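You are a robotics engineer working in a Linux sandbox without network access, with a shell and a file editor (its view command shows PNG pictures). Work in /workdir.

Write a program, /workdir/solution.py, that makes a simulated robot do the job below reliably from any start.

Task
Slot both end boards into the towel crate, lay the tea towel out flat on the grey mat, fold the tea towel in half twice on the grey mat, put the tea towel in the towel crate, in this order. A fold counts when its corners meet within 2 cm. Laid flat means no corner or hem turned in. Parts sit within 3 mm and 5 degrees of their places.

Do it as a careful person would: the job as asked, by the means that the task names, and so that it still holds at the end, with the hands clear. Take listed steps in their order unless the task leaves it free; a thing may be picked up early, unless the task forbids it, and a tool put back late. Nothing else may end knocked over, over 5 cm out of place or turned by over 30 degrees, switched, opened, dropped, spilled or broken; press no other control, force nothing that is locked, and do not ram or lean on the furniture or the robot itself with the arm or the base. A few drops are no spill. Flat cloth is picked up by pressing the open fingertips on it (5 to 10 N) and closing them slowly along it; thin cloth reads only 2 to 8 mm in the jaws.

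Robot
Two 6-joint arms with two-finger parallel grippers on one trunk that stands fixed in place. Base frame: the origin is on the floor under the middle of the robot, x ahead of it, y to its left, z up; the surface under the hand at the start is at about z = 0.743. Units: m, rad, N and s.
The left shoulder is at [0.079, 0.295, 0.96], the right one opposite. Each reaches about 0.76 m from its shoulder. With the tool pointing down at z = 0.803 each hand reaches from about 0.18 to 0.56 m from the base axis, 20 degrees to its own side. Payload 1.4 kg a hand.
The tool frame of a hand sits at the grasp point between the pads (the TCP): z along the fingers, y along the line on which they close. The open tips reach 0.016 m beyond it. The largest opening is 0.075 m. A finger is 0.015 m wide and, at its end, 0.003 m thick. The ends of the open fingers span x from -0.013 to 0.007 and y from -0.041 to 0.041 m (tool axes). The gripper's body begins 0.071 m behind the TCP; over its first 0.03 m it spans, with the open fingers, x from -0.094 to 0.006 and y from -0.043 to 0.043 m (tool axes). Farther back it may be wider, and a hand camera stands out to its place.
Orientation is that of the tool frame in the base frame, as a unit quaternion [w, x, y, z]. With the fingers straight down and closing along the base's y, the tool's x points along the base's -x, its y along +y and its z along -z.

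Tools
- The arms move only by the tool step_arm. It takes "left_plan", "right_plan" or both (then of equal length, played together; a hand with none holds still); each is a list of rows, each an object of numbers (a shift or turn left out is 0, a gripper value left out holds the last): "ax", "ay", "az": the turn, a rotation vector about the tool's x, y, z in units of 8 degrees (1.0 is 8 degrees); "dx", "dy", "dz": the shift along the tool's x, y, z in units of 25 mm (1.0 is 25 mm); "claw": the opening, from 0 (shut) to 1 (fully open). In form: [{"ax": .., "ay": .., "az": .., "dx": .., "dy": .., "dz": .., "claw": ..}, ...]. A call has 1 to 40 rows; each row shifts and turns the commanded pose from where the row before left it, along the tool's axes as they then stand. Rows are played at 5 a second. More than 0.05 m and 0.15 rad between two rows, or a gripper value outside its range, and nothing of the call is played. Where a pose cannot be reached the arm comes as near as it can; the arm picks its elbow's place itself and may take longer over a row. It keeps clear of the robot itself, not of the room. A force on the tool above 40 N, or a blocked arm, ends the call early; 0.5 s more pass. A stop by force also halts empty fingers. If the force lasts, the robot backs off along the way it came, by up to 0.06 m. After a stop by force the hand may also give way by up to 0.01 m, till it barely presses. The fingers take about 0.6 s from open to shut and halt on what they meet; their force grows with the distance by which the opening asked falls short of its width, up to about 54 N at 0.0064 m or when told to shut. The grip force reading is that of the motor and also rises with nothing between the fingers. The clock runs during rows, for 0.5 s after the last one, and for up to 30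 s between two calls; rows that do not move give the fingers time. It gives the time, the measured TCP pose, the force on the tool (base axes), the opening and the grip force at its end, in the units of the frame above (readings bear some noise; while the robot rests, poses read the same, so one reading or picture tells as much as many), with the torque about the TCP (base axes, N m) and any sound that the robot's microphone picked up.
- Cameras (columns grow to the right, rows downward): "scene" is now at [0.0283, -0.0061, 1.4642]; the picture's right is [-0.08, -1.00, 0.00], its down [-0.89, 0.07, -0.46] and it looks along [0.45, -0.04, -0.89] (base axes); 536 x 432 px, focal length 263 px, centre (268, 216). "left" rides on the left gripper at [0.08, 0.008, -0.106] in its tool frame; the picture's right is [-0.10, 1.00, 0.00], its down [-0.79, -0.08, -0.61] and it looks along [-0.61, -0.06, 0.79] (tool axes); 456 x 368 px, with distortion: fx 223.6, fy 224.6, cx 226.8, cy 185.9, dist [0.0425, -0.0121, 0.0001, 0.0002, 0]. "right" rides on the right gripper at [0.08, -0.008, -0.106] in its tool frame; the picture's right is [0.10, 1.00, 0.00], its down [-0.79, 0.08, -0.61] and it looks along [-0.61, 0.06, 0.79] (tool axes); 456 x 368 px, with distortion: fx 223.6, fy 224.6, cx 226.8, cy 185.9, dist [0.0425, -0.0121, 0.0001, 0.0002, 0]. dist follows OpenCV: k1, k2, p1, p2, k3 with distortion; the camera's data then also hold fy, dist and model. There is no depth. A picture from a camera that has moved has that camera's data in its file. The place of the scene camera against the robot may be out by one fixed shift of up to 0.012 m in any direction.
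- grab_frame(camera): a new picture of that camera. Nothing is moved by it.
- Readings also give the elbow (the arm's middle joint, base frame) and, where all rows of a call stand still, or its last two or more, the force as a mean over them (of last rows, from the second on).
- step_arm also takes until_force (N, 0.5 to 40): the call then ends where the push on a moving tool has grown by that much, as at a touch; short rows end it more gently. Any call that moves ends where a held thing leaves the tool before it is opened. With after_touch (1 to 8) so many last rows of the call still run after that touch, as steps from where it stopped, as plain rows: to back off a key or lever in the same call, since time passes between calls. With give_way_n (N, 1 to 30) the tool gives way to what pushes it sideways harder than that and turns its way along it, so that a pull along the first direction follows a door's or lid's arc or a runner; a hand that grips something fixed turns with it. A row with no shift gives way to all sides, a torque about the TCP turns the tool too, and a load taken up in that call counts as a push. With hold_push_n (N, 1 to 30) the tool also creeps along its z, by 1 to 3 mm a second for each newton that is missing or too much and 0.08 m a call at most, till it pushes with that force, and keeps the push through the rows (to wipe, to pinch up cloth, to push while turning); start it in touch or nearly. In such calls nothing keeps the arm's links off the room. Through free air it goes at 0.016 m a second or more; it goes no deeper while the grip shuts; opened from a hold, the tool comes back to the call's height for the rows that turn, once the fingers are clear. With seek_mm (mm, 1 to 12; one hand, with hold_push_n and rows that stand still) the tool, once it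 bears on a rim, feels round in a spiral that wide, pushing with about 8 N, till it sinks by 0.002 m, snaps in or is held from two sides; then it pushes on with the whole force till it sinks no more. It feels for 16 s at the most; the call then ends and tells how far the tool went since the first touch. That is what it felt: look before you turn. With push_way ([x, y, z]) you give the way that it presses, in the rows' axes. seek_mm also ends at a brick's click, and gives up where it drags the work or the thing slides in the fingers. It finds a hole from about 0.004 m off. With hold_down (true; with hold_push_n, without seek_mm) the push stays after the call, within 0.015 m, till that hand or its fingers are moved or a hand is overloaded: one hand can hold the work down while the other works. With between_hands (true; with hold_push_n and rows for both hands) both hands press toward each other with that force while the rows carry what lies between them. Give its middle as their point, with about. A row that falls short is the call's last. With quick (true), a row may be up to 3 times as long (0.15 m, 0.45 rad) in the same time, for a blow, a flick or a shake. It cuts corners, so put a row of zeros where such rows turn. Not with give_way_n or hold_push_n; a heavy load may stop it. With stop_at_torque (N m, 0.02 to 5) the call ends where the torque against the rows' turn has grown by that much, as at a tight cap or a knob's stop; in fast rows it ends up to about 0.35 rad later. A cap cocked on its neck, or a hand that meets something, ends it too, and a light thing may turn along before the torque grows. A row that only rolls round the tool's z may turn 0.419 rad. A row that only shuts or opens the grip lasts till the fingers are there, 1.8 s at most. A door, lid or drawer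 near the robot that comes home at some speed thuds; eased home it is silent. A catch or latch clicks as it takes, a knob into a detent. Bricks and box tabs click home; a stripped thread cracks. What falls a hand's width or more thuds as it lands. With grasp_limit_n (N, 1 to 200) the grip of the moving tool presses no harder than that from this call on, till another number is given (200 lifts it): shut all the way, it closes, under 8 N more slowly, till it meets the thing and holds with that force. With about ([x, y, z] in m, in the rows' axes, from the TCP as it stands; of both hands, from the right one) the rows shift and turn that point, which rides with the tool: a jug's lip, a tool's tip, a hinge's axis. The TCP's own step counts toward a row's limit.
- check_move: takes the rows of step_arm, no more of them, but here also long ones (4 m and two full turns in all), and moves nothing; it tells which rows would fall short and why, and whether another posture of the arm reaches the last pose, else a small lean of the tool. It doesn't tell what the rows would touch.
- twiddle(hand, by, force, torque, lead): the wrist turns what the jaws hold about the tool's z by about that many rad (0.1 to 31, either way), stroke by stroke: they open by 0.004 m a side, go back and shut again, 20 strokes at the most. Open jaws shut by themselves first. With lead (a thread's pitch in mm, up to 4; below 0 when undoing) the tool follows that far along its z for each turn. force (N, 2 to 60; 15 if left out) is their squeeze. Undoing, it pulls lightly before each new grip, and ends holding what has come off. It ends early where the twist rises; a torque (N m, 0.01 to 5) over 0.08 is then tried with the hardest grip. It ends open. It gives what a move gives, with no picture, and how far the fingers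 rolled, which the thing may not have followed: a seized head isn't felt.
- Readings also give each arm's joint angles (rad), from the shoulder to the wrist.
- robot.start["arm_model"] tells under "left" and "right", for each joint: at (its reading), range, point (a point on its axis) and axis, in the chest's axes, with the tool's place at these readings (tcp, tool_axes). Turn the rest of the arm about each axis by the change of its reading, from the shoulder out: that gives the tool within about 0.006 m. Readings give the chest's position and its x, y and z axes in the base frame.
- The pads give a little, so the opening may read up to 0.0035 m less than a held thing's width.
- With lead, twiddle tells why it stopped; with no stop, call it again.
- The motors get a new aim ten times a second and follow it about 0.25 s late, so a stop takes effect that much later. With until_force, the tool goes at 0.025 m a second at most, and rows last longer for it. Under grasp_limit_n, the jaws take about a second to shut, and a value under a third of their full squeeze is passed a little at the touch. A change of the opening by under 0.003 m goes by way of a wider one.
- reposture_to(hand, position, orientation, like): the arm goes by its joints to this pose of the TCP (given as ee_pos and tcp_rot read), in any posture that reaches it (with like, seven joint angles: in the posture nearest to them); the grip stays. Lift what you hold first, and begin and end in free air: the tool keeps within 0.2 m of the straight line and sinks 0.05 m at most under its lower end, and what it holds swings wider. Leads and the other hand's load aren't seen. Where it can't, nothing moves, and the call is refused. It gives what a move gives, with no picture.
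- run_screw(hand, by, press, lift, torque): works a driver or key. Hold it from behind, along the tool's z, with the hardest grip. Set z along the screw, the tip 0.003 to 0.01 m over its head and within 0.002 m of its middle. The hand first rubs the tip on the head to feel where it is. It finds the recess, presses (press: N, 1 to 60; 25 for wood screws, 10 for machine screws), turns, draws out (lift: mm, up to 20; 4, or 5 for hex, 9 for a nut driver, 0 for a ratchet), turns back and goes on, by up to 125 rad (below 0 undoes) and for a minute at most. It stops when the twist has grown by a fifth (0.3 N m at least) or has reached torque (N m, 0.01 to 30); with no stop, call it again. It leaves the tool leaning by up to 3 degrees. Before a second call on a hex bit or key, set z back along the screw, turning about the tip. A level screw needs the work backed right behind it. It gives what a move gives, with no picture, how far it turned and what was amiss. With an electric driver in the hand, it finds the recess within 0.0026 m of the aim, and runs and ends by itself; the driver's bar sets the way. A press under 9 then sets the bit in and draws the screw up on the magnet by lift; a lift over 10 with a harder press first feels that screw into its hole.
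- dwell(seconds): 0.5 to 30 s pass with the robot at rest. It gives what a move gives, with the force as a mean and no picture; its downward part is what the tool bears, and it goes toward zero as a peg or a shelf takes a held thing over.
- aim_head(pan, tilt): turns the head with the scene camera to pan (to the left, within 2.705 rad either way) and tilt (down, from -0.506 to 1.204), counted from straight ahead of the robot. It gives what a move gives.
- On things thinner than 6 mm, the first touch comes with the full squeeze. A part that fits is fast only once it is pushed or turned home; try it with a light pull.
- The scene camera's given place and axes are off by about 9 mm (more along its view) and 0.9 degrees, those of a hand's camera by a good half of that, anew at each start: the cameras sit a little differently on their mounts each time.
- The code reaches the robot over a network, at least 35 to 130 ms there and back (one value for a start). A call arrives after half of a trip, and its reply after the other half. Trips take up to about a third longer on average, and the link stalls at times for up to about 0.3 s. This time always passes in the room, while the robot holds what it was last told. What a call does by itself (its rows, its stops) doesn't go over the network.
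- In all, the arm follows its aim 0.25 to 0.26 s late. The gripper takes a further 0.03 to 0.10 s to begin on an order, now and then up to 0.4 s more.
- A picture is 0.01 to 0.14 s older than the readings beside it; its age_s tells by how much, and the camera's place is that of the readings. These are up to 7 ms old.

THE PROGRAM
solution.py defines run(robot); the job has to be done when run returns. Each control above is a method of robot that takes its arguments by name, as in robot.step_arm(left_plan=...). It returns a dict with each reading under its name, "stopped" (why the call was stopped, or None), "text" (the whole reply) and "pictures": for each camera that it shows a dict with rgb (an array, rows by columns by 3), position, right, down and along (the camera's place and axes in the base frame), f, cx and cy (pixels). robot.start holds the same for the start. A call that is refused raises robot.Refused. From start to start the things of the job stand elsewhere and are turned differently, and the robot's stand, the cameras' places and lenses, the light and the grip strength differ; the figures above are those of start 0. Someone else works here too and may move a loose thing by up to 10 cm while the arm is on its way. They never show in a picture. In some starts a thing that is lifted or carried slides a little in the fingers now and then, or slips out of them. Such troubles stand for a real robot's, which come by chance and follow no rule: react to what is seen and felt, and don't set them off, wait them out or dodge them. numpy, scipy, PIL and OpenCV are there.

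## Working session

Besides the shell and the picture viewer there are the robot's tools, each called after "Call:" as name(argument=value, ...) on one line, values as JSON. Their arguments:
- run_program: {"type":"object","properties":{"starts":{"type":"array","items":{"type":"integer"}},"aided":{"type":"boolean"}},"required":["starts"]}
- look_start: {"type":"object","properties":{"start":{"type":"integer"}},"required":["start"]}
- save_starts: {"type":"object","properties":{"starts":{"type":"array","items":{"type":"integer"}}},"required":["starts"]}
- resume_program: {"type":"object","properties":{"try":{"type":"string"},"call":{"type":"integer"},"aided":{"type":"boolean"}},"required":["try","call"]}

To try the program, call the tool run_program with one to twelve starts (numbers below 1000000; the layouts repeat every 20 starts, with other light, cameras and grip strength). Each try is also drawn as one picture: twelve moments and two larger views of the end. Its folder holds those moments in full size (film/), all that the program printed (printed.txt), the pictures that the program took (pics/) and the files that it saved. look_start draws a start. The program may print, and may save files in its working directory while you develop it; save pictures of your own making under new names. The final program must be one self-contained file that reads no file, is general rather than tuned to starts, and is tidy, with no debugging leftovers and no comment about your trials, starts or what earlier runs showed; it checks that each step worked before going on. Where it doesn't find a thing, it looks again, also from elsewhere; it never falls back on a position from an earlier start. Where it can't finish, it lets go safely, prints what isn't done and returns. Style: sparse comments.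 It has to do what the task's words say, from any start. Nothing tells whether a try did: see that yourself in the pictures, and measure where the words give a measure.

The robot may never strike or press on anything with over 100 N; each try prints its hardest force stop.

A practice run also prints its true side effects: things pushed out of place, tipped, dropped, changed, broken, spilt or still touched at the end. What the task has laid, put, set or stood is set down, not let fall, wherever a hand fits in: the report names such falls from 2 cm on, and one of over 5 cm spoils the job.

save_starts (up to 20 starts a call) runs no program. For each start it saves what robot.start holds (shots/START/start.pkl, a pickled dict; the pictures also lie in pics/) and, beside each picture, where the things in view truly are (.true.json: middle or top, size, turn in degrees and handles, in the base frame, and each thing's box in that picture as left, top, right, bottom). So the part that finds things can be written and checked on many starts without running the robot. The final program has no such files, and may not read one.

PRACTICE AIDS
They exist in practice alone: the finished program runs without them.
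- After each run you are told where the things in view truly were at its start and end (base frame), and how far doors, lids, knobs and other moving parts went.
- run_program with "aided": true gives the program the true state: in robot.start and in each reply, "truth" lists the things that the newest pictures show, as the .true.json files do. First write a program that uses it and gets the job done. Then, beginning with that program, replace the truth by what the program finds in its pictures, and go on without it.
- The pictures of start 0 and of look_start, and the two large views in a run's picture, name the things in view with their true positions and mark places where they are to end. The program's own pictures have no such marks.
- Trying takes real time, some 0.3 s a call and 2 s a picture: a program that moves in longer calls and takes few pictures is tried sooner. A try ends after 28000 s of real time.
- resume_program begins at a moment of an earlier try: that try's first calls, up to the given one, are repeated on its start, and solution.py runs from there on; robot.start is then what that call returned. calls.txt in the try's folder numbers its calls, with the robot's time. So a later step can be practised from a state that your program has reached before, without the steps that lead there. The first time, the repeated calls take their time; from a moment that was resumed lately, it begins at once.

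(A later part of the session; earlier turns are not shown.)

```bash
cd /workdir; cat src/e_outline.py src/f_cloth.py
```

```text
# ---------------------------------------------------------------- seeing the towel

CLOTH_Z = MAT_Z + 0.002
STRIPE = 0.0375


class Corner:
    """A corner of the towel's outline, with the way along its middle into the cloth."""

    def __init__(self, point, inward, quality):
        self.point, self.inward, self.quality = point, inward, quality


class Outline:
    """The towel in a chart: its area, its rim and those corners at which two hems meet."""

    def __init__(self, chart):
        self.chart, rgb = chart, chart.rgb
        red = reddish(rgb) & chart.seen
        warmth = rgb[..., 0] / (rgb[..., 2] + 1)
        light = ((rgb[..., 0] > 145) & (warmth > 0.87) | (rgb[..., 0] > 70) & (warmth > 1.02)) & ~wooden(rgb)
        mask = (red | light) & chart.seen & morph(red, cv2.MORPH_DILATE, 0.034 / chart.step)
        mask = ndimage.binary_fill_holes(morph(mask, cv2.MORPH_CLOSE, 0.005 / chart.step))
        labels, count = ndimage.label(morph(mask, cv2.MORPH_OPEN, 1))
        stripes = ndimage.sum(red, labels, np.arange(count + 1)) * chart.step ** 2
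        self.mask = (labels > 0) & (stripes > max(1e-4, 0.05 * stripes[1:].max(initial=0)))[labels]
        self.points = chart.points[self.mask]
        self.area = len(self.points) * chart.step ** 2
        self.clear = ~morph(np.pad(~chart.seen[1:-1, 1:-1], 1, constant_values=True), cv2.MORPH_DILATE, 3)
        self.loops = [loop[:, 0, ::-1] for loop in cv2.findContours(self.mask.astype(np.uint8), cv2.RETR_EXTERNAL, cv2.CHAIN_APPROX_NONE)[0]]
        self.rim = chart.point(np.concatenate([np.zeros((0, 2)), *(loop[self.clear[tuple(loop.T)]] for loop in self.loops)]))
        self.redness = np.log((rgb[..., 0] + 4) / (rgb[..., 1] + 4))
        self.corners = [corner for loop in self.loops for corner in self.corners_of(loop)]

    def weave(self, point, radius):
        """The direction of the stripes round a point, times four, as a complex number that is 1 long where they agree."""
        offsets = (self.points - point)[:, :2]
        near = np.linalg.norm(offsets, axis=1) < radius
        if near.sum() < 20:
            return 0j
        redness = self.redness[self.mask][near]
        angles = np.linspace(0, np.pi, 24, endpoint=False)
        waves = np.exp(2j * np.pi / STRIPE * offsets[near] @ np.array([np.cos(angles), np.sin(angles)]))
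        power = np.abs((redness - redness.mean()) @ waves) ** 4 + 1e-12
        return power @ np.exp(4j * angles) / power.sum()

    def edge(self, point, inward, reach=0.04):
        """The rim near a point, as met by one who comes along inward."""
        offsets = self.points - point
        near = (np.abs(offsets @ np.cross(UP, inward)) < 0.012) & (np.abs(offsets @ inward) < reach)
        if not near.any():
            raise Failed("the towel is no longer where it was seen")
        return Corner(point + inward * (offsets[near] @ inward).min(), inward, 0.0)

    def corner_toward(self, inward):
        """The outmost corner as met by one who comes along inward; a mere point of the rim has no quality."""
        if not len(self.points):
            raise Failed("the towel is not to be seen")
        outmost = Corner(self.points[(self.points @ inward).argmin()], inward, 0.0)
        found = [corner for corner in self.corners if corner.inward @ inward > 0.8 and norm(corner.point - outmost.point) < 0.04]
        return max([outmost, *found], key=lambda corner: corner.quality)

    def corners_of(self, loop):
        points = ndimage.gaussian_filter1d(self.chart.point(loop), 1.0, axis=0, mode="wrap")
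        run = np.r_[0, np.cumsum(np.linalg.norm(np.diff(points, axis=0), axis=1))]
        even = np.searchsorted(run, np.arange(0, run[-1], 0.002))
        points, clear = points[even], self.clear[tuple(loop[even].T)]
        if len(points) < 60:
            return
        ahead, behind = np.roll(points, -12, 0) - points, points - np.roll(points, 12, 0)
        bend = -np.arctan2(np.cross(behind, ahead)[:, 2], (behind * ahead).sum(1)) * np.sign(cv2.contourArea(np.float32(loop[:, ::-1]), True))
        for index in np.nonzero((bend > 0.9) & (bend == ndimage.maximum_filter1d(bend, 21, mode="wrap")))[0]:
            if not clear[np.arange(index - 14, index + 15) % len(points)].all():
                continue
            sides = [(index + way * np.arange(4, 22)) % len(points) for way in (1, -1)]
            sides = [points[side[clear[side]]] for side in sides]
            ways = [np.linalg.svd(side - side.mean(0))[2][0] for side in sides]
            ways = [way * np.sign(way @ (side[-1] - side[0])) for way, side in zip(ways, sides)]
            if abs(ways[0] @ ways[1]) > 0.5:
                continue
            along = np.linalg.lstsq(np.c_[ways[0], -ways[1]], sides[1].mean(0) - sides[0].mean(0), rcond=None)[0][0]
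            tip, inward = sides[0].mean(0) + along * ways[0], unit(ways[0] + ways[1])
            weave = self.weave(tip + 0.035 * inward, 0.048)
            twist = abs(np.angle(-weave * np.exp(-4j * heading(inward)))) / 4
            faults = np.array([ways[0] @ ways[1] / 0.35, twist / 0.2, norm(tip - points[index]) / 0.012, max(0.45 - abs(weave), 0) / 0.3])
            quality = float(np.exp(-faults @ faults))
            if quality > 0.1:
                yield Corner(tip, inward, quality)


class Sheet:
    """An outline taken as a rectangle: its corners in turn, the first two on a long side."""

    def __init__(self, outline):
        if not len(outline.points):
            raise Failed("the towel is not to be seen")
        self.outline, self.centre = outline, outline.points.mean(0)
        box = cv2.boxPoints(cv2.minAreaRect(np.float32(outline.points[:, :2])))
        box = np.roll(box, int(norm(box[1] - box[0]) < norm(box[2] - box[1])), 0)
        self.corners = [outline.corner_toward(at(unit(unit(before - point) + unit(after - point)), 0))
                        for before, point, after in zip(np.roll(box, 1, 0), box, np.roll(box, -1, 0))]
        self.sides = list(zip(self.corners, self.corners[1:] + self.corners[:1]))
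        self.lengths = np.array([norm(a.point - b.point) for a, b in self.sides]).reshape(2, 2)
        self.share = outline.area / TOWEL.prod()
        self.square = min(corner.quality for corner in self.corners)

    def due(self, size):
        """The corners of the rectangle of that size which best fits the clear corners."""
        seen = np.array([complex(*corner.point[:2]) for corner in self.corners])
        signs = np.array([-1, 1, 1, -1]), np.array([-1, -1, 1, 1]) * np.sign(((seen[2] - seen[1]) / (seen[1] - seen[0])).imag)
        ideal, weights = (signs[0] * size[0] + 1j * signs[1] * size[1]) / 2, np.array([min(corner.quality, 0.4) + 0.02 for corner in self.corners])
        ideal, middle = ideal - np.average(ideal, weights=weights), np.average(seen, weights=weights)
        spin = np.exp(1j * np.angle(weights @ ((seen - middle) * ideal.conj())))
        return [Corner(np.array([point.real, point.imag, CLOTH_Z]), level(np.angle(-spin * way)), 1.0)
                for point, way in zip(middle + spin * ideal, signs[0] + 1j * signs[1])]


# ---------------------------------------------------------------- handling cloth

PINCH = np.array([0.0, 0.0, TIP])
V = dict(skew=0.0, lift=0, spress=4, tip=0.028, fall=0.05, rskim=0.0, layers=4, rtaut=0.0, width=0.042, margin=0.008, inset=0.012, kind=0, push=11.0, sweep=0.03, edge=0.006, tilt=0.2, hover=0.0022, spush=4, far=0.075, splay=0.9, scoop=0.062, lead=0.56, held=0.008, apex=0.85, slant=0.35, rim=0.014, taut=0.006, plough=0.003, sides=(-1, 1), skim=0.07, drag=0.04, nip=0.028, over=1, crease=0.045, shake=0, order=0, press=6)


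def tips_at(point, rotation):
    return pose(point - rotation @ PINCH, rotation)


def laying(way, *stops):
    """The offsets by which hanging cloth is laid along way; a stop is how far back and how high the hands are."""
    return [UP * rise - way * back for a, b in zip(stops, stops[1:]) for back, rise in np.linspace(a, b, 4)]


def skimming(way, depth, skim, drag=0.0, fall=0.05):
    """Laying in which the hem of cloth that hangs that deep skims the ground first, so that it trails."""
    touch = depth - 0.03
    return laying(way, (drag + touch + 0.01 + skim, touch + fall), (drag + touch + 0.01, touch), (drag + 0.02, 0.025), (0.0, 0.018))


def conveying(holds, middle, across, span):
    """The holds, moved so that the line between their marks gets that middle and heading, and set that far apart."""
    left, right = (at(holds[hand].mark.point, 0) for hand in HANDS)
    motion = pose(at(middle, 0), turn(UP * wrap(across - heading(left - right)))) @ pose(-(left + right) / 2)
    slack = span - norm(holds["left"].point - holds["right"].point)
    return {hand: hold.moved(shifted(motion, SIDE[hand] * slack / 2 * level(across))) for hand, hold in holds.items()}


class Hold:
    """A pinch that ends at point: one finger comes in along inward, or both evenly. It is aimed by mark, a point of the rim."""

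    push, sweep = 11.0, np.zeros(3)

    def __init__(self, point, inward, width, mark=None, cost=0.0, even=False):
        self.point, self.inward, self.width, self.mark, self.cost = at(point, MAT_Z), inward, width, mark, cost
        self.even, self.sides, self.rotation, self.balls = even, (-1, 1), None, None

    def moved(self, motion):
        hold = Hold(self.point, motion[:3, :3] @ self.inward, self.width, even=self.even)
        hold.point, hold.rotation, hold.sides = apply(motion, self.point), motion[:3, :3] @ self.rotation, self.sides
        return hold

    def tilted(self, angle):
        return turn(angle * np.cross(self.inward, UP)) @ self.rotation

    def tilt(self, opened):
        return 0.0

    def awkward(self, outward, lean):
        return (lean - 0.1) ** 2

    def pose(self, opened=1.0, rise=0.0, outward=0.0):
        rotation = self.tilted(self.tilt(opened))
        lift = rise + np.abs(rotation[2, :2]) @ (0.007, opened * self.width / 2)
        return tips_at(self.point - self.inward * (outward + (0 if self.even else opened * self.width / 2)) + UP * lift, rotation)


class Scoop(Hold):
    """A pinch of all layers at an edge: the outer finger slides in on the ground, and the hand tilts to keep it there."""

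    def __init__(self, mark, layers):
        super().__init__(mark.point + V['scoop'] * mark.inward, mark.inward, V['scoop'] + 0.008, mark)
        self.pile, self.push = V['hover'] * layers, V['spush']

    def tilt(self, opened):
        return min(self.pile / (opened * self.width + 1e-6), V['tilt'])

    def awkward(self, outward, lean):
        return 5 * lean ** 2 + 4 * max(self.inward @ outward - 0.3, 0)


class Hands:
    """What the two hands can do with cloth."""

    def __init__(self, world):
        self.world, self.body = world, world.body

    def tip(self, hand):
        return apply(self.body.tool(hand), PINCH)

    def holds(self, hand):
        return self.body.grips(hand)

    def outline(self):
        return Outline(Chart(self.world.overview(), CLOTH_Z, self.world.frames["table"][:3, 3] - (0.04, 0, 0), (0.78, 1.2), 0.002))

    def close_up(self, hand, point):
        return Outline(Chart(self.world.peek(hand), CLOTH_Z, point, 0.22, 0.001))

    def inspect(self, points, height=0.19):
        """Pictures from straight above these points."""
        body, tools = self.body, {}
        for hand, point in points.items():
            rotations = [downward(body.arms[hand].bearing(point) + roll, -0.42) for roll in np.linspace(-1.8, 1.8, 13)]
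            options = [pose(at(point, MAT_Z + height) - rotation @ self.world.mount[hand][:3, 3], rotation) for rotation in rotations]
            tools[hand] = max(options, key=lambda tool: min(body.room(hand, tool), 10 * body.off_trunk(hand, tool, OPENING), 0.2) - 0.1 * SIDE[hand] * tool[1, 2])
        body.travel({hand: body.in_reach(hand, tool) for hand, tool in tools.items()}, width=OPENING)
        return {hand: self.world.peek(hand) for hand in points}

    def eased(self, hand, tool):
        """A pose with the fingertips where they are, turned and leaned till the arm can take it."""
        point = apply(tool, PINCH)
        roll = wrap(heading(-tool[:3, 0]) - self.body.arms[hand].bearing(point))
        for limit in (2.1, 1.9, 1.7, 1.4):
            turned = tips_at(point, turn(UP * (np.clip(roll, -limit, limit) - roll)) @ tool[:3, :3])
            if abs(self.body.arms[hand].joints(turned)[5]) < 1.9:
                break
        return self.body.in_reach(hand, turned, PINCH)

    def spaced(self, tools):
        """Reachable poses with the fingertips where they are, the hands leaning apart as far as they must."""
        options, points = [], {hand: apply(tool, PINCH) for hand, tool in tools.items()}
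        for lean in np.arange(0, min(1.0, 0.01 + 6 * min(max(point[2] - MAT_Z, 0) for point in points.values())), 0.12):
            poses = {}
            for hand, point in points.items():
                swing = np.cross(unit(points.get(OTHER[hand], point) - point), UP)
                poses[hand] = self.eased(hand, tips_at(point, turn(lean * swing) @ tools[hand][:3, :3]))
            options.append((self.body.between_arms({hand: [tool] for hand, tool in poses.items()}), poses))
            if len(tools) < 2 or options[-1][0] > 0.022:
                break
        return max(options, key=lambda option: option[0])[1]

    def paths(self, stops):
        stops = [self.spaced(tools) for tools in stops]
        return {hand: [tools[hand] for tools in stops] for hand in stops[0]}

    def posed(self, hand, holds):
        """The ways in which the hand can take these holds."""
        arm, drift, able = self.body.arms[hand], self.body.drift[hand], []
        for hold, side, lean in itertools.product(holds, (-1, 1), np.radians(range(-20, 41, 5))):
            option = copy.copy(hold)
            option.sides, option.rotation = (side,), downward(heading(hold.inward) + side * np.pi / 2, lean)
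            if side not in hold.sides or arm.room(option.pose()) < 0:
                continue
            told = drift.told(option.pose())
            reach = min(arm.room(shifted(told, UP * 0.04)), arm.room(drift.told(shifted(option.pose(0, 0.02), hold.sweep))))
            if reach < 0.04:
                continue
            room = min(min(arm.off_trunk(shifted(told, on - UP * 0.015), hold.width), self.world.off_things(shifted(option.pose(), on), hold.width))
                       for on in np.unique([0 * hold.sweep, hold.sweep], axis=0))
            if room > 0.004:
                option.balls = arm.balls(option.pose(0.5), hold.width)
                option.cost += 30 * max(0.02 - room, 0) + 2 * max(0.15 - reach, 0) + 0.03 * arm.joints(told)[5] ** 2
                option.cost += hold.awkward(level(arm.bearing(hold.point)), lean)
                able.append(option)
        return able

    def choose(self, holds):
        """The cheapest hold for each hand that keeps the arms apart, and the cost; None if there is none."""
        able = {hand: options if options and options[0].balls is not None else self.posed(hand, options) for hand, options in holds.items()}
        if not all(able.values()):
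            return None, np.inf
        balls = [np.array([hold.balls for hold in able[hand]] if hand in able else
                          [self.body.arms[hand].balls(self.body.tool(hand), self.body.width(hand))]) for hand in HANDS]
        left, right = (np.array([hold.cost for hold in able[hand]] if hand in able else [0.0]) for hand in HANDS)
        room = apart(balls[0][:, None], balls[1][None])
        cost = np.where(room > 0.012, left[:, None] + right[None] + 30 * np.maximum(0.03 - room, 0), np.inf)
        best = dict(zip(HANDS, np.unravel_index(cost.argmin(), cost.shape)))
        return ({hand: able[hand][best[hand]] for hand in able} if np.isfinite(cost.min()) else None), cost.min()

    def chosen(self, holds):
        holds, _ = self.choose(holds)
        if holds is None:
            raise Failed("the towel is out of reach")
        return holds

    def aim(self, hand, hold):
        """Sets a hold right by a look from close by."""
        outline, mark = self.close_up(hand, hold.point), hold.mark
        corners = [corner for corner in outline.corners if norm(corner.point - mark.point) < 0.025 and corner.inward @ mark.inward > 0.8]
        if mark.quality > 0 and corners:
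            shift = corners[0].point - mark.point
        elif outline.clear[tuple(np.int32(outline.chart.cell(mark.point)))]:
            shift = mark.inward * max((outline.edge(mark.point, mark.inward, 0.03).point - mark.point) @ mark.inward, -0.012)
        else:
            shift = np.zeros(3)
        hold.point, hold.mark = hold.point + shift, Corner(mark.point + shift, mark.inward, mark.quality)

    def approach(self, holds):
        """Brings the fingertips just over their holds; returns by how much each hand's command must be set off."""
        body = self.body
        above = self.spaced({hand: hold.pose(rise=0.05) for hand, hold in holds.items()})
        if all(gap(body.tool(hand), above[hand])[0] < 0.07 and gap(body.tool(hand), above[hand])[1] < 0.4 for hand in holds):
            body.follow({hand: [tool] for hand, tool in above.items()}, width=OPENING)
        else:
            body.travel(above, width=OPENING)
        for hand, hold in holds.items():
            if hold.mark:
                self.aim(hand, hold)
        body.follow({hand: [hold.pose(rise=0.02)] for hand, hold in holds.items()}, 0.07, width={hand: hold.width for hand, hold in holds.items()})
        return {hand: -0.7 * body.astray(hand) for hand in holds}

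    def pinch(self, holds, tries=3):
        """Presses the open fingertips on the cloth, shuts them and lifts a little; a hand that gets none tries wider."""
        body, tracks = self.body, {}
        for hand, offset in self.approach(holds).items():
            hold, sink = holds[hand], body.sink(hand, holds[hand].push)
            steps = [(1, rise) for rise in (0.008, 0, -sink / 2, -sink, -sink, -sink)]
            steps += [(share, -sink) for share in (*np.linspace(1, 0, 11)[1:], 0)] + [(0, rise) for rise in (-sink / 2, 0.005, 0.02)]
            tracks[hand] = [(shifted(hold.pose(share, rise), offset), share * hold.width) for share, rise in steps]
        body.step(tracks)
        note('pinch', {h: (mm(v.point[:2]), round(np.degrees(heading(v.inward))), round(v.width, 3), round(float(v.mark.quality), 2), nearest_corner(self.world, v.mark.point), body.width(h)) for h, v in holds.items()})
        missed = {hand: hold for hand, hold in holds.items() if body.width(hand) < 0.0013}
        if missed and tries > 1:
            body.jaws(dict.fromkeys(missed, 0.04))
            for hold in missed.values():
                wider = min(0.012, OPENING - hold.width)
                hold.point = hold.point + hold.inward * wider * (not hold.even) + hold.mark.inward * 0.003
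                hold.width += wider
            self.pinch(missed, tries - 1)
        self.check(holds)

    def gather(self, hand, hold):
        """Slides the outer finger in while the inner one stands: the command must run ahead of the soft arm for that."""
        body = self.body
        offset, low = self.approach({hand: hold})[hand], -body.sink(hand, hold.push)

        def play(*steps):
            body.step({hand: [(shifted(hold.pose(opened, rise, -lead), offset), opened * hold.width) for opened, rise, lead in steps]})
            behind = (apply(hold.pose(steps[-1][0]), PINCH) - self.tip(hand)) @ hold.inward
            note('gather', np.round(steps[-1], 3), 'behind', mm(behind), mm(self.tip(hand)[2]), body.width(hand), body.force(hand))
            return behind

        lead = -0.003
        behind = start = play(*((1, rise, lead) for rise in (0.008, 0, low, low)))
        while behind > min(start - 0.002, 0.002) and lead < 0.04:
            lead += 0.004
            behind = play((1, low, lead))
        for stage in np.linspace(0.92, 0.3, 9).reshape(3, 3):
            lead += 0.7 * play(*((opened, low, lead) for opened in stage))
        play((0.2, low, 0.8 * lead), (0.1, low, 0.6 * lead), (0, low, 0.4 * lead), (0, low, 0.4 * lead), (0, 0.005, 0.008), (0, 0.02, 0.008))
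        self.check([hand])

    def scoop(self, hand, hold):
        """Takes up all layers at an edge: where one stays on the ground, the rest is put back and it is tried again."""
        body = self.body
        for _ in range(4):
            self.gather(hand, hold)
            body.move(hand, self.eased(hand, hold.pose(0, 0.035, -0.01)), speed=0.08)
            outline = self.close_up(hand, hold.mark.point)
            offsets = (outline.chart.points - hold.mark.point) @ np.array([hold.inward, np.cross(UP, hold.inward)]).T
            place = (np.abs(offsets - (0.009, 0)) < (0.007, 0.015)).all(-1) & outline.chart.seen
            note('scooped', place.sum(), (place & outline.mask).sum())
            if (place & outline.mask).sum() < 0.3 * place.sum():
                return
            body.step({hand: [(hold.pose(*step), step[0] * hold.width) for step in
                              ((0, 0.03, 0.012), (0, 0.01, 0.02), (0, 0.004, 0.025), (0.4, 0.004, 0.025), (0.4, 0.004, 0.035), (0.4, 0.03, 0.035))]})
        raise Failed("a layer of the towel stays behind")

    def check(self, hands):
        for hand in hands:
            if not self.holds(hand):
                raise Failed(f"the {hand} hand holds no cloth")

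    def carry(self, lines, rotations, speed=0.18):
        """Leads the fingertips through lists of points while the hands turn evenly to their rotations."""
        body, stops = self.body, list(zip(*lines.values()))
        turns = {hand: (body.aim(hand), pose((0, 0, 0), rotations[hand])) for hand in lines}
        body.follow(self.paths([{hand: tips_at(np.array(point), blend(*turns[hand], count / len(stops))[:3, :3]) for hand, point in zip(lines, points)}
                                for count, points in enumerate(stops, 1)]), speed=speed)
        self.check(lines)

    def span(self):
        return norm(self.tip("left") - self.tip("right"))

    def swing(self, ends, rotations, speed=0.18):
        """Carries cloth to these points, rising before it travels, without stretching it between the hands."""
        starts = {hand: self.tip(hand) for hand in ends}
        first, last = (sum(points.values()) / len(points) for points in (starts, ends))
        lines = {}
        for hand in ends:
            a, b = starts[hand] - first, ends[hand] - last
            lines[hand] = [first + (last - first) * share ** np.array([1.5, 1.5, 1])
                           + np.interp(share, (0, 1), (norm(a), norm(b))) * level(heading(a) + share * wrap(heading(b) - heading(a)))
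                           for share in np.linspace(0, 1, 8)[1:]]
        self.carry(lines, rotations, speed)

    def lay(self, goals, line):
        rotations = {hand: goal.rotation for hand, goal in goals.items()}
        self.swing({hand: goal.point + line[0] + UP * 0.02 for hand, goal in goals.items()}, rotations)
        dev_look(self.world, 'hanging')
        self.carry({hand: goal.point + line for hand, goal in goals.items()}, rotations, 0.12)

    def tauten(self, step=0.012):
        """Draws the hands apart till the cloth between them is taut; returns its span."""
        body, way = self.body, unit(self.tip("left") - self.tip("right"))
        for _ in range(20):
            body.step({hand: [(shifted(body.aim(hand), SIDE[hand] * step * way), None)] for hand in HANDS})
            self.check(HANDS)
            lag = (body.astray("right") - body.astray("left")) @ way
            if lag > 0.011 or self.span() > norm(TOWEL):
                break
        body.step({hand: [(shifted(body.aim(hand), -SIDE[hand] * (lag / 2 + 0.004) * way), None)] for hand in HANDS})
        note('taut', lag, self.span())
        return self.span()

    def rise(self, hands, by=0.06):
        body = self.body
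        body.follow(self.paths([{hand: shifted(body.aim(hand), UP * by) for hand in hands}]), speed=0.12)

    def let_go(self, hands):
        self.body.jaws(dict.fromkeys(hands, 0.045))
        self.rise(hands)

    def unpinch(self, holds):
        """Sets pinched corners down and draws their pleats out again."""
        tracks = {}
        for hand, hold in holds.items():
            low = -self.body.sink(hand, V['press'])
            steps = [(0, 0.01, -0.006), (0, 0.003, -0.014), (0, low / 2, -0.016), (0, low, -0.016), (0, low, -0.016)]
            steps += [(share, low, -0.016) for share in np.linspace(0, 1, 6)[1:]]
            steps += [(1, low, outward) for outward in (-0.008, 0, 0.008, 0.016, 0.016)] + [(1, 0.005, 0.016), (1, 0.02, 0.016)]
            tracks[hand] = [(hold.pose(*step), step[0] * hold.width) for step in steps]
        self.body.step(tracks)
        self.rise(holds, 0.045)

    def leave_crease(self, holds, way, sweep, pile=0.0):
        """Sets a pinched crease down and tips it over along way."""
        steps = [(0.008, 0, None), (0.004, 0, None), (0.004, 0, 0.012), (0.004, 0, 0.024), (0.006, 0, 0.024)]
        steps += [(0.009, sweep * share, None) for share in (0.33, 0.67, 1, 1)] + [(0.03, sweep, None)]
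        self.body.step({hand: [(self.eased(hand, shifted(hold.pose(0, rise + pile), way * on)), width) for rise, on, width in steps]
                        for hand, hold in holds.items()})
        self.rise(holds, 0.045)

    def unroll(self, holds, pile):
        """Sets turned-over hems down on their goals and ploughs their pleats open with the rear finger."""
        body, tracks = self.body, {}
        for hand, hold in holds.items():
            rear = -np.sign(hold.rotation[:, 1] @ hold.inward) * np.array([0, 0.5, 0])
            depth = norm(hold.point - hold.mark.point)
            steps = [(0.004, 0, 0), (0, 0, 0), (0, 0, 0.012), (0, 0, 0.024), (0.001, 0, 0.048), (V['plough'], 0, 0.07), (V['plough'], 0, 0.07), (V['plough'], 0, 0.07)]
            steps += [(V['plough'], on, 0.07) for on in (*np.linspace(0.005, depth - 0.01, 9), depth - 0.01)] + [(0.025, depth - 0.01, 0.07), (0.05, depth - 0.03, 0.07)]
            tracks[hand] = []
            for rise, on, width in steps:
                finger = PINCH + rear * width
                tool = pose(hold.goal + UP * (pile + rise) + on * hold.inward - hold.rotation @ finger, hold.rotation)
                tracks[hand].append((shifted(body.in_reach(hand, tool, finger), -0.7 * body.astray(hand)), width))
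        body.step(tracks)

    def stroke(self, hand, point, shift, ground=MAT_Z, push=2):
        """Draws the uppermost layer at a point along by shift, with the fingertips resting lightly on it."""
        body = self.body
        holds = [Hold(point, level(angle), 0.015, even=True) for angle in np.arange(6) * np.pi / 6]
        for hold in holds:
            hold.point[2], hold.sweep = ground, shift
        hold = self.chosen({hand: holds})[hand]
        offset, low = self.approach({hand: hold})[hand], -body.sink(hand, push)
        body.step({hand: [(shifted(hold.pose(1, rise), offset), None) for rise in (0.008, 0, low, low)]})
        start, way = self.tip(hand), unit(shift)
        lead, missing = norm(shift) + 0.004, norm(shift)
        while missing > 0.002 and lead < norm(shift) + 0.04:
            body.move(hand, self.eased(hand, shifted(hold.pose(1, low), offset + lead * way)), speed=0.05)
            missing = norm(shift) - (self.tip(hand) - start) @ way
            lead += max(missing, 0.004)
        here = body.tool(hand)
        note('stroke', hand, mm(point[:2]), mm(shift[:2]), mm(self.tip(hand) - start), mm(lead), body.force(hand))
        body.step({hand: [(self.eased(hand, shifted(here, UP * rise)), None) for rise in (low, 0.01, 0.025, 0.045, 0.06)]})
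```

```bash
cd /workdir; cat src/g_spread.py src/h_fold.py; cat tmp/x5.py; cat src/z_dev.py
```

```text
# ---------------------------------------------------------------- laying the towel out

def corner_holds(corner, width, along=None):
    """Holds that pinch a corner along either hem or between them, the cheaper the nearer to a given way."""
    holds = []
    for side in (-1, 0, 1):
        inward = level(heading(corner.inward) + side * np.pi / 4)
        aside = level(heading(corner.inward) - side * np.pi / 4) * (V['inset'] if side else 0.003)
        cost = 0.0 if along is None else 5 * (1 - inward @ along)
        holds.append(Hold(corner.point + inward * (V['margin'] + width) + aside, inward, width, corner, cost))
    return holds


def rough_holds(outline, rim_point):
    """Wide holds just inside a point of the rim, or on a corner there."""
    near = outline.points[np.linalg.norm(outline.points - rim_point, axis=1) < 0.06]
    mark = Corner(rim_point, unit(near.mean(0) - rim_point), 0.0)
    ways = [level(heading(mark.inward) + turned) for turned in np.arange(-2, 2) * np.pi / 4]
    holds = [Hold(rim_point + (0.024 + 0.01 * way @ mark.inward) * mark.inward + 0.03 * way, way, 0.06, mark, 1.3 - 0.3 * way @ mark.inward)
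             for way in ways]
    for corner in outline.corners:
        if corner.quality > 0.4 and norm(corner.point - rim_point) < 0.04:
            holds += corner_holds(corner, V['width'])
    return holds


class Spreader:
    """Opens the towel by hanging it from ever better holds and drawing it over the mat."""

    def __init__(self, hands):
        self.hands, self.world, self.body = hands, hands.world, hands.body
        self.middle = self.world.frames["mat"][:3, 3] + (0, 0.005, 0)
        self.chance = np.random.default_rng(0)
        self.toward = False

    def take_anywhere(self, outline):
        """Pinches the clearest corner, or else a place that sticks out far."""
        centre, best = outline.points.mean(0), (None, np.inf)
        places = [(corner.point, 6 * corner.quality) for corner in outline.corners if corner.quality > 0.45]
        places += [(outline.rim[(outline.rim @ level(angle)).argmax()], 0.0) for angle in np.arange(8) * np.pi / 4]
        for point, worth in places:
            hand = HANDS[int(point[1] < 0)]
            holds, cost = self.hands.choose({hand: rough_holds(outline, point)})
            cost += 2 * abs(norm((point - self.body.arms[hand].base)[:2]) - 0.4) - 40 * min(norm(point - centre), 0.13) - worth + self.chance.random()
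            best = min(best, (holds, cost), key=lambda option: option[1])
        if best[0] is None:
            raise Failed("the towel is out of reach")
        self.hands.pinch(best[0])
        return next(iter(best[0]))

    def take_outmost(self, hand, outline, angle):
        """Pinches the towel where it reaches farthest toward a heading, or near there."""
        for turned in (0, 0.5, -0.5, 1, -1):
            holds, _ = self.hands.choose({hand: rough_holds(outline, outline.rim[(outline.rim @ level(angle + turned)).argmax()])})
            if holds:
                return self.hands.pinch(holds)
        raise Failed("the towel is out of reach")

    def trail(self, hand):
        """Hangs the towel from one hand and draws it over the mat; the other hand takes the corner that trails."""
        hands, side, y = self.hands, SIDE[hand], self.middle[1]
        start = hands.tip(hand)
        hands.carry({hand: [at(start, max(start[2], 0.9)), (0.45, (start[1] + y + side * 0.2) / 2, 1.13), (0.46, y + side * 0.1, 1.27),
                            (0.46, y - side * 0.06, 1.25)]}, {hand: downward(-side * 0.7)}, 0.22)
        hands.carry({hand: [(0.46, y + side * 0.09, 1.19), (0.44, y + side * 0.26, 1.07), (0.42, y + side * 0.39, 0.92)]}, {hand: downward()}, 0.17)
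        for _ in range(3):
            outline, tip = hands.outline(), hands.tip(hand)
            short = side * y - (side * outline.rim[:, 1]).min()
            if short < 0.0 or abs(tip[1]) > 0.5:
                break
            hands.carry({hand: [tip + (0, side * (short + 0.04), 0)]}, {hand: downward()}, 0.12)
        self.take_outmost(OTHER[hand], outline, -side * np.pi / 2)

    def drape(self):
        """Hangs the towel taut between both hands and lays it over the mat toward the robot; returns its span."""
        hands, (x, y, _) = self.hands, self.middle
        half = max(hands.span() / 2 - 0.003, 0.08)
        hands.swing({hand: np.array([x + 0.04, y + SIDE[hand] * half, 1.1]) for hand in HANDS}, dict.fromkeys(HANDS, downward()))
        span = hands.tauten()
        goals = {hand: Hold((x - 0.135, y + 0.01 + SIDE[hand] * min(span, 0.46) / 2), level(0), 0) for hand in HANDS}
        for goal in goals.values():
            goal.rotation = downward()
        hands.lay(goals, skimming(level(np.pi), TOWEL[1] - 0.03, 0.09, 0.04))
        return span

    def neighbour(self, outline):
        """The hand that is to change its hold, and its corner: the end of a long hem that runs on top to the other hand."""
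        options = []
        for hand, corner in itertools.product(HANDS, outline.corners):
            hem = at(self.hands.tip(OTHER[hand]), CLOTH_Z) - corner.point
            if hem[0] < -0.09 and norm(hem) > 0.33:
                inside = np.cross(UP, unit(hem)) * np.sign(np.cross(hem, corner.inward)[2])
                weave = outline.weave(corner.point + hem / 2 + 0.045 * inside, 0.055)
                options.append(((weave * np.exp(-4j * heading(hem))).real + 0.5 * corner.quality, hand, corner))
        note('neighbours', [(round(a, 2), h, mm(c.point[:2]), round(c.quality, 2)) for a, h, c in options])
        return max(options, key=lambda option: option[0], default=(0, None, None))[1:]

    def open_up(self, outline):
        """One try to get from any heap, by way of two opposite corners, to a towel that lies about open."""
        hands = self.hands
        self.trail(self.take_anywhere(outline))
        if self.drape() > 0.39:
            outline = hands.outline()
            hand, corner = self.neighbour(outline)
            if hand and outline.area < 0.75 * TOWEL.prod():
                hands.let_go([hand])
                hands.pinch(hands.chosen({hand: rough_holds(outline, corner.point)}))
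                self.drape()
        hands.let_go(HANDS)
        self.toward = True

    def hem_holds(self, sheet, hem):
        """The best holds of both hands on the ends of a hem, and their cost."""
        options = []
        for left, right in (hem, hem[::-1]):
            along = unit(right.point - left.point)
            ends = {"left": (left, unit(along + V['kind'] * 9 * left.inward)), "right": (right, unit(-along + V['kind'] * 9 * right.inward))}
            if along[1] < 0.3:
                options.append(self.hands.choose({hand: corner_holds(corner, V['width'], way) if corner.quality > 0.2
                                                  else rough_holds(sheet.outline, corner.point) for hand, (corner, way) in ends.items()}))
        return min(options, key=lambda option: option[1])

    def relay(self, sheet):
        """Takes a long hem by its corners and lays the towel down anew, the same face up."""
        hands, options = self.hands, []
        for hem in sheet.sides[::2]:
            holds, cost = self.hem_holds(sheet, hem)
            if holds:
                left, right = (holds[hand].mark.point for hand in HANDS)
                toward = np.cross(left - right, UP) @ (sheet.centre - left) > 0
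                options.append((0.3 * cost - min(corner.quality for corner in hem) + 1.2 * (toward == self.toward) + 0.3 * self.chance.random(), toward, holds))
        if not options:
            return self.open_up(sheet.outline)
        _, toward, holds = min(options, key=lambda option: option[0])
        note('relay', toward)
        hands.pinch(holds)
        hands.rise(HANDS, 0.025)
        self.toward, way, span = toward, level(V['skew'] + np.pi * toward), hands.tauten(0.006)
        goals = conveying(holds, self.middle + (0, 0.01, 0) + way * 0.15, np.pi / 2 + V['skew'], span + V['rtaut'])
        goals = hands.choose({hand: [goal] for hand, goal in goals.items()})[0] or goals
        hands.lay(goals, skimming(way, TOWEL[1] - 0.015, 0.14 if toward else 0.075, fall=V['fall']))
        hands.unpinch(goals)

    def untuck(self, hand, outline, due):
        """Draws a corner that is turned in toward the middle, so that it comes to trail."""
        hands = self.hands
        nearest = outline.rim[np.linalg.norm(outline.rim - due.point, axis=1).argmin()]
        way, missing = unit(nearest - due.point + 0.02 * due.inward), min(norm(nearest - due.point), 0.045)
        note('untuck', hand, V['lift'], mm(missing))
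        if V['lift']:
            ways = [level(heading(way) + turned) for turned in (0, 0.6, -0.6, 1.5)]
            mark = Corner(nearest, way, 0.0)
            hold = hands.chosen({hand: [Hold(nearest + (0.045 + missing) * way, other, 0.05, mark, -0.5 * abs(other @ way), even=True) for other in ways]})[hand]
            hands.pinch({hand: hold})
            free = 0.02 + 2 * missing
            hands.carry({hand: [hold.point + UP * (free + 0.015), hold.point + way * 0.01 + UP * (free + 0.015), hold.point + way * 0.04 + UP * (free - 0.02),
                                hold.point + way * (free + 0.04) + UP * 0.01]}, {hand: hold.rotation}, 0.1)
            hands.let_go([hand])
        else:
            hands.stroke(hand, nearest + (0.025 + missing) * way, (0.04 + 2 * missing) * way, push=V['spress'])

    def draw_out(self, hand, due):
        """Looks at a corner from close by and strokes it to where it is due."""
        hands, near = self.hands, due.point + 0.06 * due.inward
        outline = Outline(Chart(hands.inspect({hand: near})[hand], CLOTH_Z, near, 0.26, 0.001))
        corner = outline.corner_toward(due.inward)
        note('draw', hand, round(corner.quality, 2), mm((due.point - corner.point)[:2]), nearest_corner(self.world, corner.point))
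        hands.stroke(hand, corner.point + V['tip'] * corner.inward, at(due.point - corner.point, 0) - 0.005 * due.inward, push=V['spress'])

    def tidy(self, sheet):
        """Sets the worst corner right."""
        corner, due = max(zip(sheet.corners, sheet.due(TOWEL)), key=lambda pair: norm(pair[0].point - pair[1].point) + 0.03 * (pair[0].quality < 0.3))
        hand = HANDS[int(due.point[1] < sheet.centre[1])]
        if corner.quality < 0.3:
            self.hands.inspect({hand: due.point + 0.04 * due.inward})
            self.untuck(hand, sheet.outline, due)
        self.draw_out(hand, due)

    def put_down(self):
        """Lays whatever is held on the mat and lets go."""
        hands = self.hands
        held = [hand for hand in HANDS if hands.holds(hand)]
        if len(held) == 1 and hands.tip(held[0])[2] > 0.8:
            hand = held[0]
            hands.let_go([OTHER[hand]])
            self.body.park([OTHER[hand]])
            line = np.linspace((0.45, self.middle[1] - SIDE[hand] * 0.05, 1.05), (0.4, self.middle[1] + SIDE[hand] * 0.2, 0.77), 4)
            hands.carry({hand: [at(hands.tip(hand), max(hands.tip(hand)[2], 0.95)), *line]}, {hand: downward()})
        elif held and max(hands.tip(hand)[2] for hand in held) > 0.8:
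            self.drape()
        hands.let_go(HANDS)


# ---------------------------------------------------------------- folding and stowing

def on_side(sheet, side, share=0.5):
    """The point of the rim at that share of a side."""
    a, b = (corner.point for corner in side)
    inward = np.cross(UP, unit(b - a))
    return sheet.outline.edge(a + share * (b - a), inward * np.sign(inward @ (sheet.centre - a)))


class Folder:
    """Folds the towel lengthwise, turns one end of the strip over onto the other and stows the bundle."""

    def __init__(self, hands):
        self.hands, self.world, self.body = hands, hands.world, hands.body

    def fold(self, sheet):
        """Lifts the open towel by its middle line, so that its halves hang together, and lays it down."""
        hands, way = self.hands, -level(V['slant'])
        marks = sorted((on_side(sheet, side) for side in sheet.sides[1::2]), key=lambda mark: -mark.point[1])
        holds = hands.chosen({hand: [Hold(mark.point + V['rim'] * mark.inward, np.cross(UP, mark.inward), V['crease'], mark, even=True)]
                              for hand, mark in zip(HANDS, marks)})
        hands.pinch(holds)
        hands.rise(HANDS, 0.025)
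        middle = self.world.frames["mat"][:3, 3] + way * 0.125 + (0, 0.012, 0)
        goals = conveying(holds, middle, heading(way) - np.pi / 2, hands.tauten(0.005) + V['taut'])
        hands.lay(goals, laying(way, (0.3, 0.16), (0.28, 0.145), (0.13, 0.11), (0.03, 0.025), (0.0, 0.018)))
        hands.leave_crease(goals, way, V['sweep'])

    def fold_again(self, sheet):
        """Brings one end of the strip onto the other."""
        hands, body = self.hands, self.body
        start, end = sorted((on_side(sheet, sorted(side, key=lambda corner: corner.point[0]), V['lead']) for side in sheet.sides[1::2]),
                            key=lambda mark: mark.point[1])
        hold = hands.chosen({"right": [Scoop(start, 2)]})["right"]
        hands.scoop("right", hold)
        hold.goal = at(end.point + end.inward * (V['scoop'] - V['held']), MAT_Z)
        height = V['apex'] * norm(hold.goal - hold.point) / 2
        line = [hold.point + share * (hold.goal - hold.point) + UP * (0.02 + height * (1 - abs(2 * share - 1))) for share in np.linspace(0.125, 1, 15)]
        hands.carry({"right": line}, {"right": hold.rotation}, 0.09)
        note('goal', mm(hold.goal), mm(hands.tip('right')), round(np.degrees(np.arccos(-body.tool('right')[2, 2]))))
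        hands.unroll({"right": hold}, 0.008)

    def stow(self, sheet):
        """Hangs the bundle from its crease and draws it over the far board, which brushes its open end back, into the crate."""
        hands, crate = self.hands, self.world.frames["crate"]
        crease = min((on_side(sheet, side) for side in sheet.sides[1::2]), key=lambda mark: mark.point[1])
        hold, depth = hands.chosen({"right": [Scoop(crease, V['layers'])]})["right"], TOWEL[0] / 2 - 0.055
        hands.scoop("right", hold)
        way = -crate[:3, 0] * np.sign(crate[0, 0])
        goal = Hold((0, 0), -way, hold.width)
        goal.point, goal.rotation = at(crate[:3, 3] + way * 0.105, TABLE_Z + PLANK), downward(heading(way) + np.pi / 2)
        hands.swing({"right": hold.point + UP * (depth + 0.1) + hold.inward * depth / 3}, {"right": hold.rotation}, 0.12)
        hands.swing({"right": at(crate[:3, 3], MAT_Z + depth + 0.13)}, {"right": goal.rotation}, 0.15)
        stops = ([(0.32, 0.28), (0.31, 0.22), (0.24, 0.2), (0.13, 0.11)] if V['over'] else [(0.215, depth + 0.1), (0.225, depth + 0.025), (0.21, depth), (0.12, depth - 0.035)])
        hands.lay({"right": goal}, laying(way, *stops, (0.02, 0.03), (0, 0.02)))
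        hands.leave_crease({"right": goal}, way, 0, 0.004)

def run(robot):
    b=Body(robot); w=World(b); w.survey(); w.calibrate(); J=Joiner(w)
    rng=np.random.default_rng(seed()); pick=lambda *a:float(rng.choice(a))
    for _ in range(10):
        try:
            if J.advance(): print('! BOARDS DONE',round(SPY.time)); break
        except Failed as e:
            note('failed',e)
            try: J.put_down()
            except Failed as e: note('failed again',e); b.jaws({h:.075 for h in HANDS}); J.hand=None
    H=Hands(w); S=Spreader(H); F=Folder(H)
    T=lambda:towel_truth(w)[0]
    def sheet(t):
        b.park(); sh=Sheet(H.outline()); c,o=towel_truth(w); u=unit(sh.corners[1].point-sh.corners[0].point); v=np.cross(UP,u); m=c.mean(0)-sh.centre
        D=np.linalg.norm(c[:,None]-c,axis=2); sh.gaps=D[0,1],D[2,3],D.max()
        note(t,'%.2f'%sh.share,o,[round(k.quality,1) for k in sh.corners],mm(sh.lengths.T.ravel()),mm((c-c.mean(0))@np.array([u*np.sign(u@m),v*np.sign(v@m),UP]).T),'gaps',mm(sh.gaps)); return sh
    def fix(sh,hand,top,others,ground):
        c=T(); H.inspect({hand:c[top]+.025*unit(sh.centre-c[top])},.19+.04*(ground>.75)); shift=at(c[others].mean(0)-c[top],0)
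        if .007<norm(shift)<.045:
            k=min(sh.corners,key=lambda k:norm(k.point-c[top]))
            H.stroke(hand,Corner(at(c[top],MAT_Z),k.inward,1),shift,ground); H.inspect({hand:c[top]+.025*unit(sh.centre-c[top])},.19+.04*(ground>.75)); note('moved',mm(T()-c))
    relays=0; stop=SPY.time+560
    while SPY.time<stop:
        try:
            sh=sheet('look')
            V.update(kind=pick(0,0,1),press=pick(4,8),fall=pick(.04,.055),rskim=pick(0,.035),rtaut=pick(-.005,.008),over=pick(0,1),layers=pick(2.5,4),hover=pick(.002,.0026),sweep=pick(.015,.03))
            if sh.share>.95 and sh.square>.1 or relays>3 and sh.share>.93:
                note('VAR',{k:V[k] for k in('over','layers','hover','sweep')}); relays=0
                c=T(); L,R=sorted(([0,1],[2,3]),key=lambda p:-c[p[0],1]); (lb,lt),(rb,rt)=(sorted(p,key=lambda i:c[i,0]) for p in (L,R))
                F.fold(sh); sh=sheet('FOLD1')
                fix(sh,'left',lt,[lb],.746); fix(sh,'right',rt,[rb],.746); sh=sheet('FIX1')
                if max(sh.gaps[:2])>.035: continue
                F.fold_again(sh); sh=sheet('FOLD2')
                fix(sh,'left',rb,[lb,lt,rt],.749); sh=sheet('FIX2')
                if sh.gaps[2]>.05: continue
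                F.stow(sh); sh=sheet('STOWED')
                fix(sh,'right',rb,[lb,lt,rt],.754); sh=sheet('FIX3'); print('! END',mm(sh.gaps[2]))
            elif sh.share>.62 or sh.lengths.max()>.4 and sh.square>.1:
                note('VAR',{k:V[k] for k in('kind','press','fall','rskim','rtaut')}); relays+=1; S.relay(sh)
            else: S.open_up(sh.outline)
        except Failed as e:
            note('failed',e)
            try: S.put_down()
            except Failed as e: note('failed again',e); b.jaws({h:.05 for h in HANDS})
    b.park(); w.overview()

import pickle as _pickle, time as _time, traceback as _tb
class _Spy:
    def __init__(s, robot):
        s.r=robot; s.start=robot.start; s.Refused=robot.Refused; s.log=[('start',{},robot.start)]; s.n=0; s.time=0; s.truth=robot.start.get('truth')
        if 'arm_model' not in s.start: s.start['arm_model']=_ARM_MODEL
    def __getattr__(s, name):
        def call(**kw):
            out=getattr(s.r,name)(**kw); s.n+=1
            s.log.append((name,kw,{k:v for k,v in out.items() if k!='text' or out['stopped'] or 'sound' in out['text'] or len(kw)>2}))
            s.time=out.get('time',s.time)
            if 'truth' in out: s.truth=out['truth']
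            return out
        return call
_run=run
import builtins as _bi
_LINES=[]
def print(*a):
    _LINES.append(' '.join(str(x) for x in a))
def note(*a):
    print(f'[{SPY.n} {SPY.time:.0f}s]',*[np.round(np.asarray(x,float),4).tolist() if isinstance(x,(np.ndarray,float,np.floating)) else x for x in a])
def run(robot):
    global SPY
    SPY=_Spy(robot); t=_time.time(); c=_time.process_time()
    try: _run(SPY)
    except Exception: print('CRASH',_tb.format_exc()[-600:])
    _pickle.dump(SPY.log,open('log.pkl','wb'))
    _pickle.dump(_CAL,open('cals.pkl','wb'))
    open('out.txt','w').write('\n'.join(_LINES)+'\n')
    for l in _LINES:
        if l.startswith(('CRASH','Not done','Done','!')): _bi.print(l)
    _bi.print('wall',round(_time.time()-t),'cpu',round(_time.process_time()-c))
def mm(a): return np.int32(np.round(np.array(a)*1000)).tolist()
def true_frame(w):
    m=w.frames['mat']; h=heading(m[:3,0]); return m@pose([0,0,0],turn(UP*(wrap(h,np.pi/2)-h)))@pose([-.445,.07,-.74])
def towel_truth(w):
    for n,kw,o in SPY.log[::-1]:
        for t in o.get('truth',[]):
            if t['name']=='tea towel': return apply(true_frame(w),t['own_corners']),t['lies_open']
    return np.zeros((4,3)),0
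def seed(): return int(abs(SPY.start['pictures']['scene']['rgb'].astype(int).sum()))
_CAL={}
def _keep(name):
    f=getattr(World,name)
    def g(w,*a,**k):
        v=f(w,*a,**k)
        _CAL[SPY.n]=dict(pose=v.pose,frames=dict(w.frames),head=w.head,mount=dict(w.mount),command=dict(w.body.command),drift={h:(d.values,d.doubt) for h,d in w.body.drift.items()})
        return v
    setattr(World,name,g)
_keep('overview'); _keep('peek')
def restore(w,c):
    A=np.array
    w.frames={k:A(v) for k,v in c['frames'].items()}; w.head=A(c['head']); w.mount={k:A(v) for k,v in c['mount'].items()}
    for h,(v,d) in c['drift'].items(): D=w.body.drift[h]; D.values=A(v); D.doubt=A(d); D.settled=True; w.body.command[h]=A(c['command'][h])
def truth_of(name):
    return [(mm(t.get('centre',t.get('top'))),t.get('yaw'),t.get('tilt')) for t in SPY.truth or [] if t['name']==name]
def nearest_corner(w,p):
    d=np.linalg.norm((towel_truth(w)[0]-p)[:,:2],axis=1); return 'c%d:%d'%(d.argmin(),1000*d.min())
def dev_look(w,t,cam='scene'):
    w.overview() if cam=='scene' else w.peek(cam) if cam else None
    c,o=towel_truth(w); note(t,mm(c),o)
```

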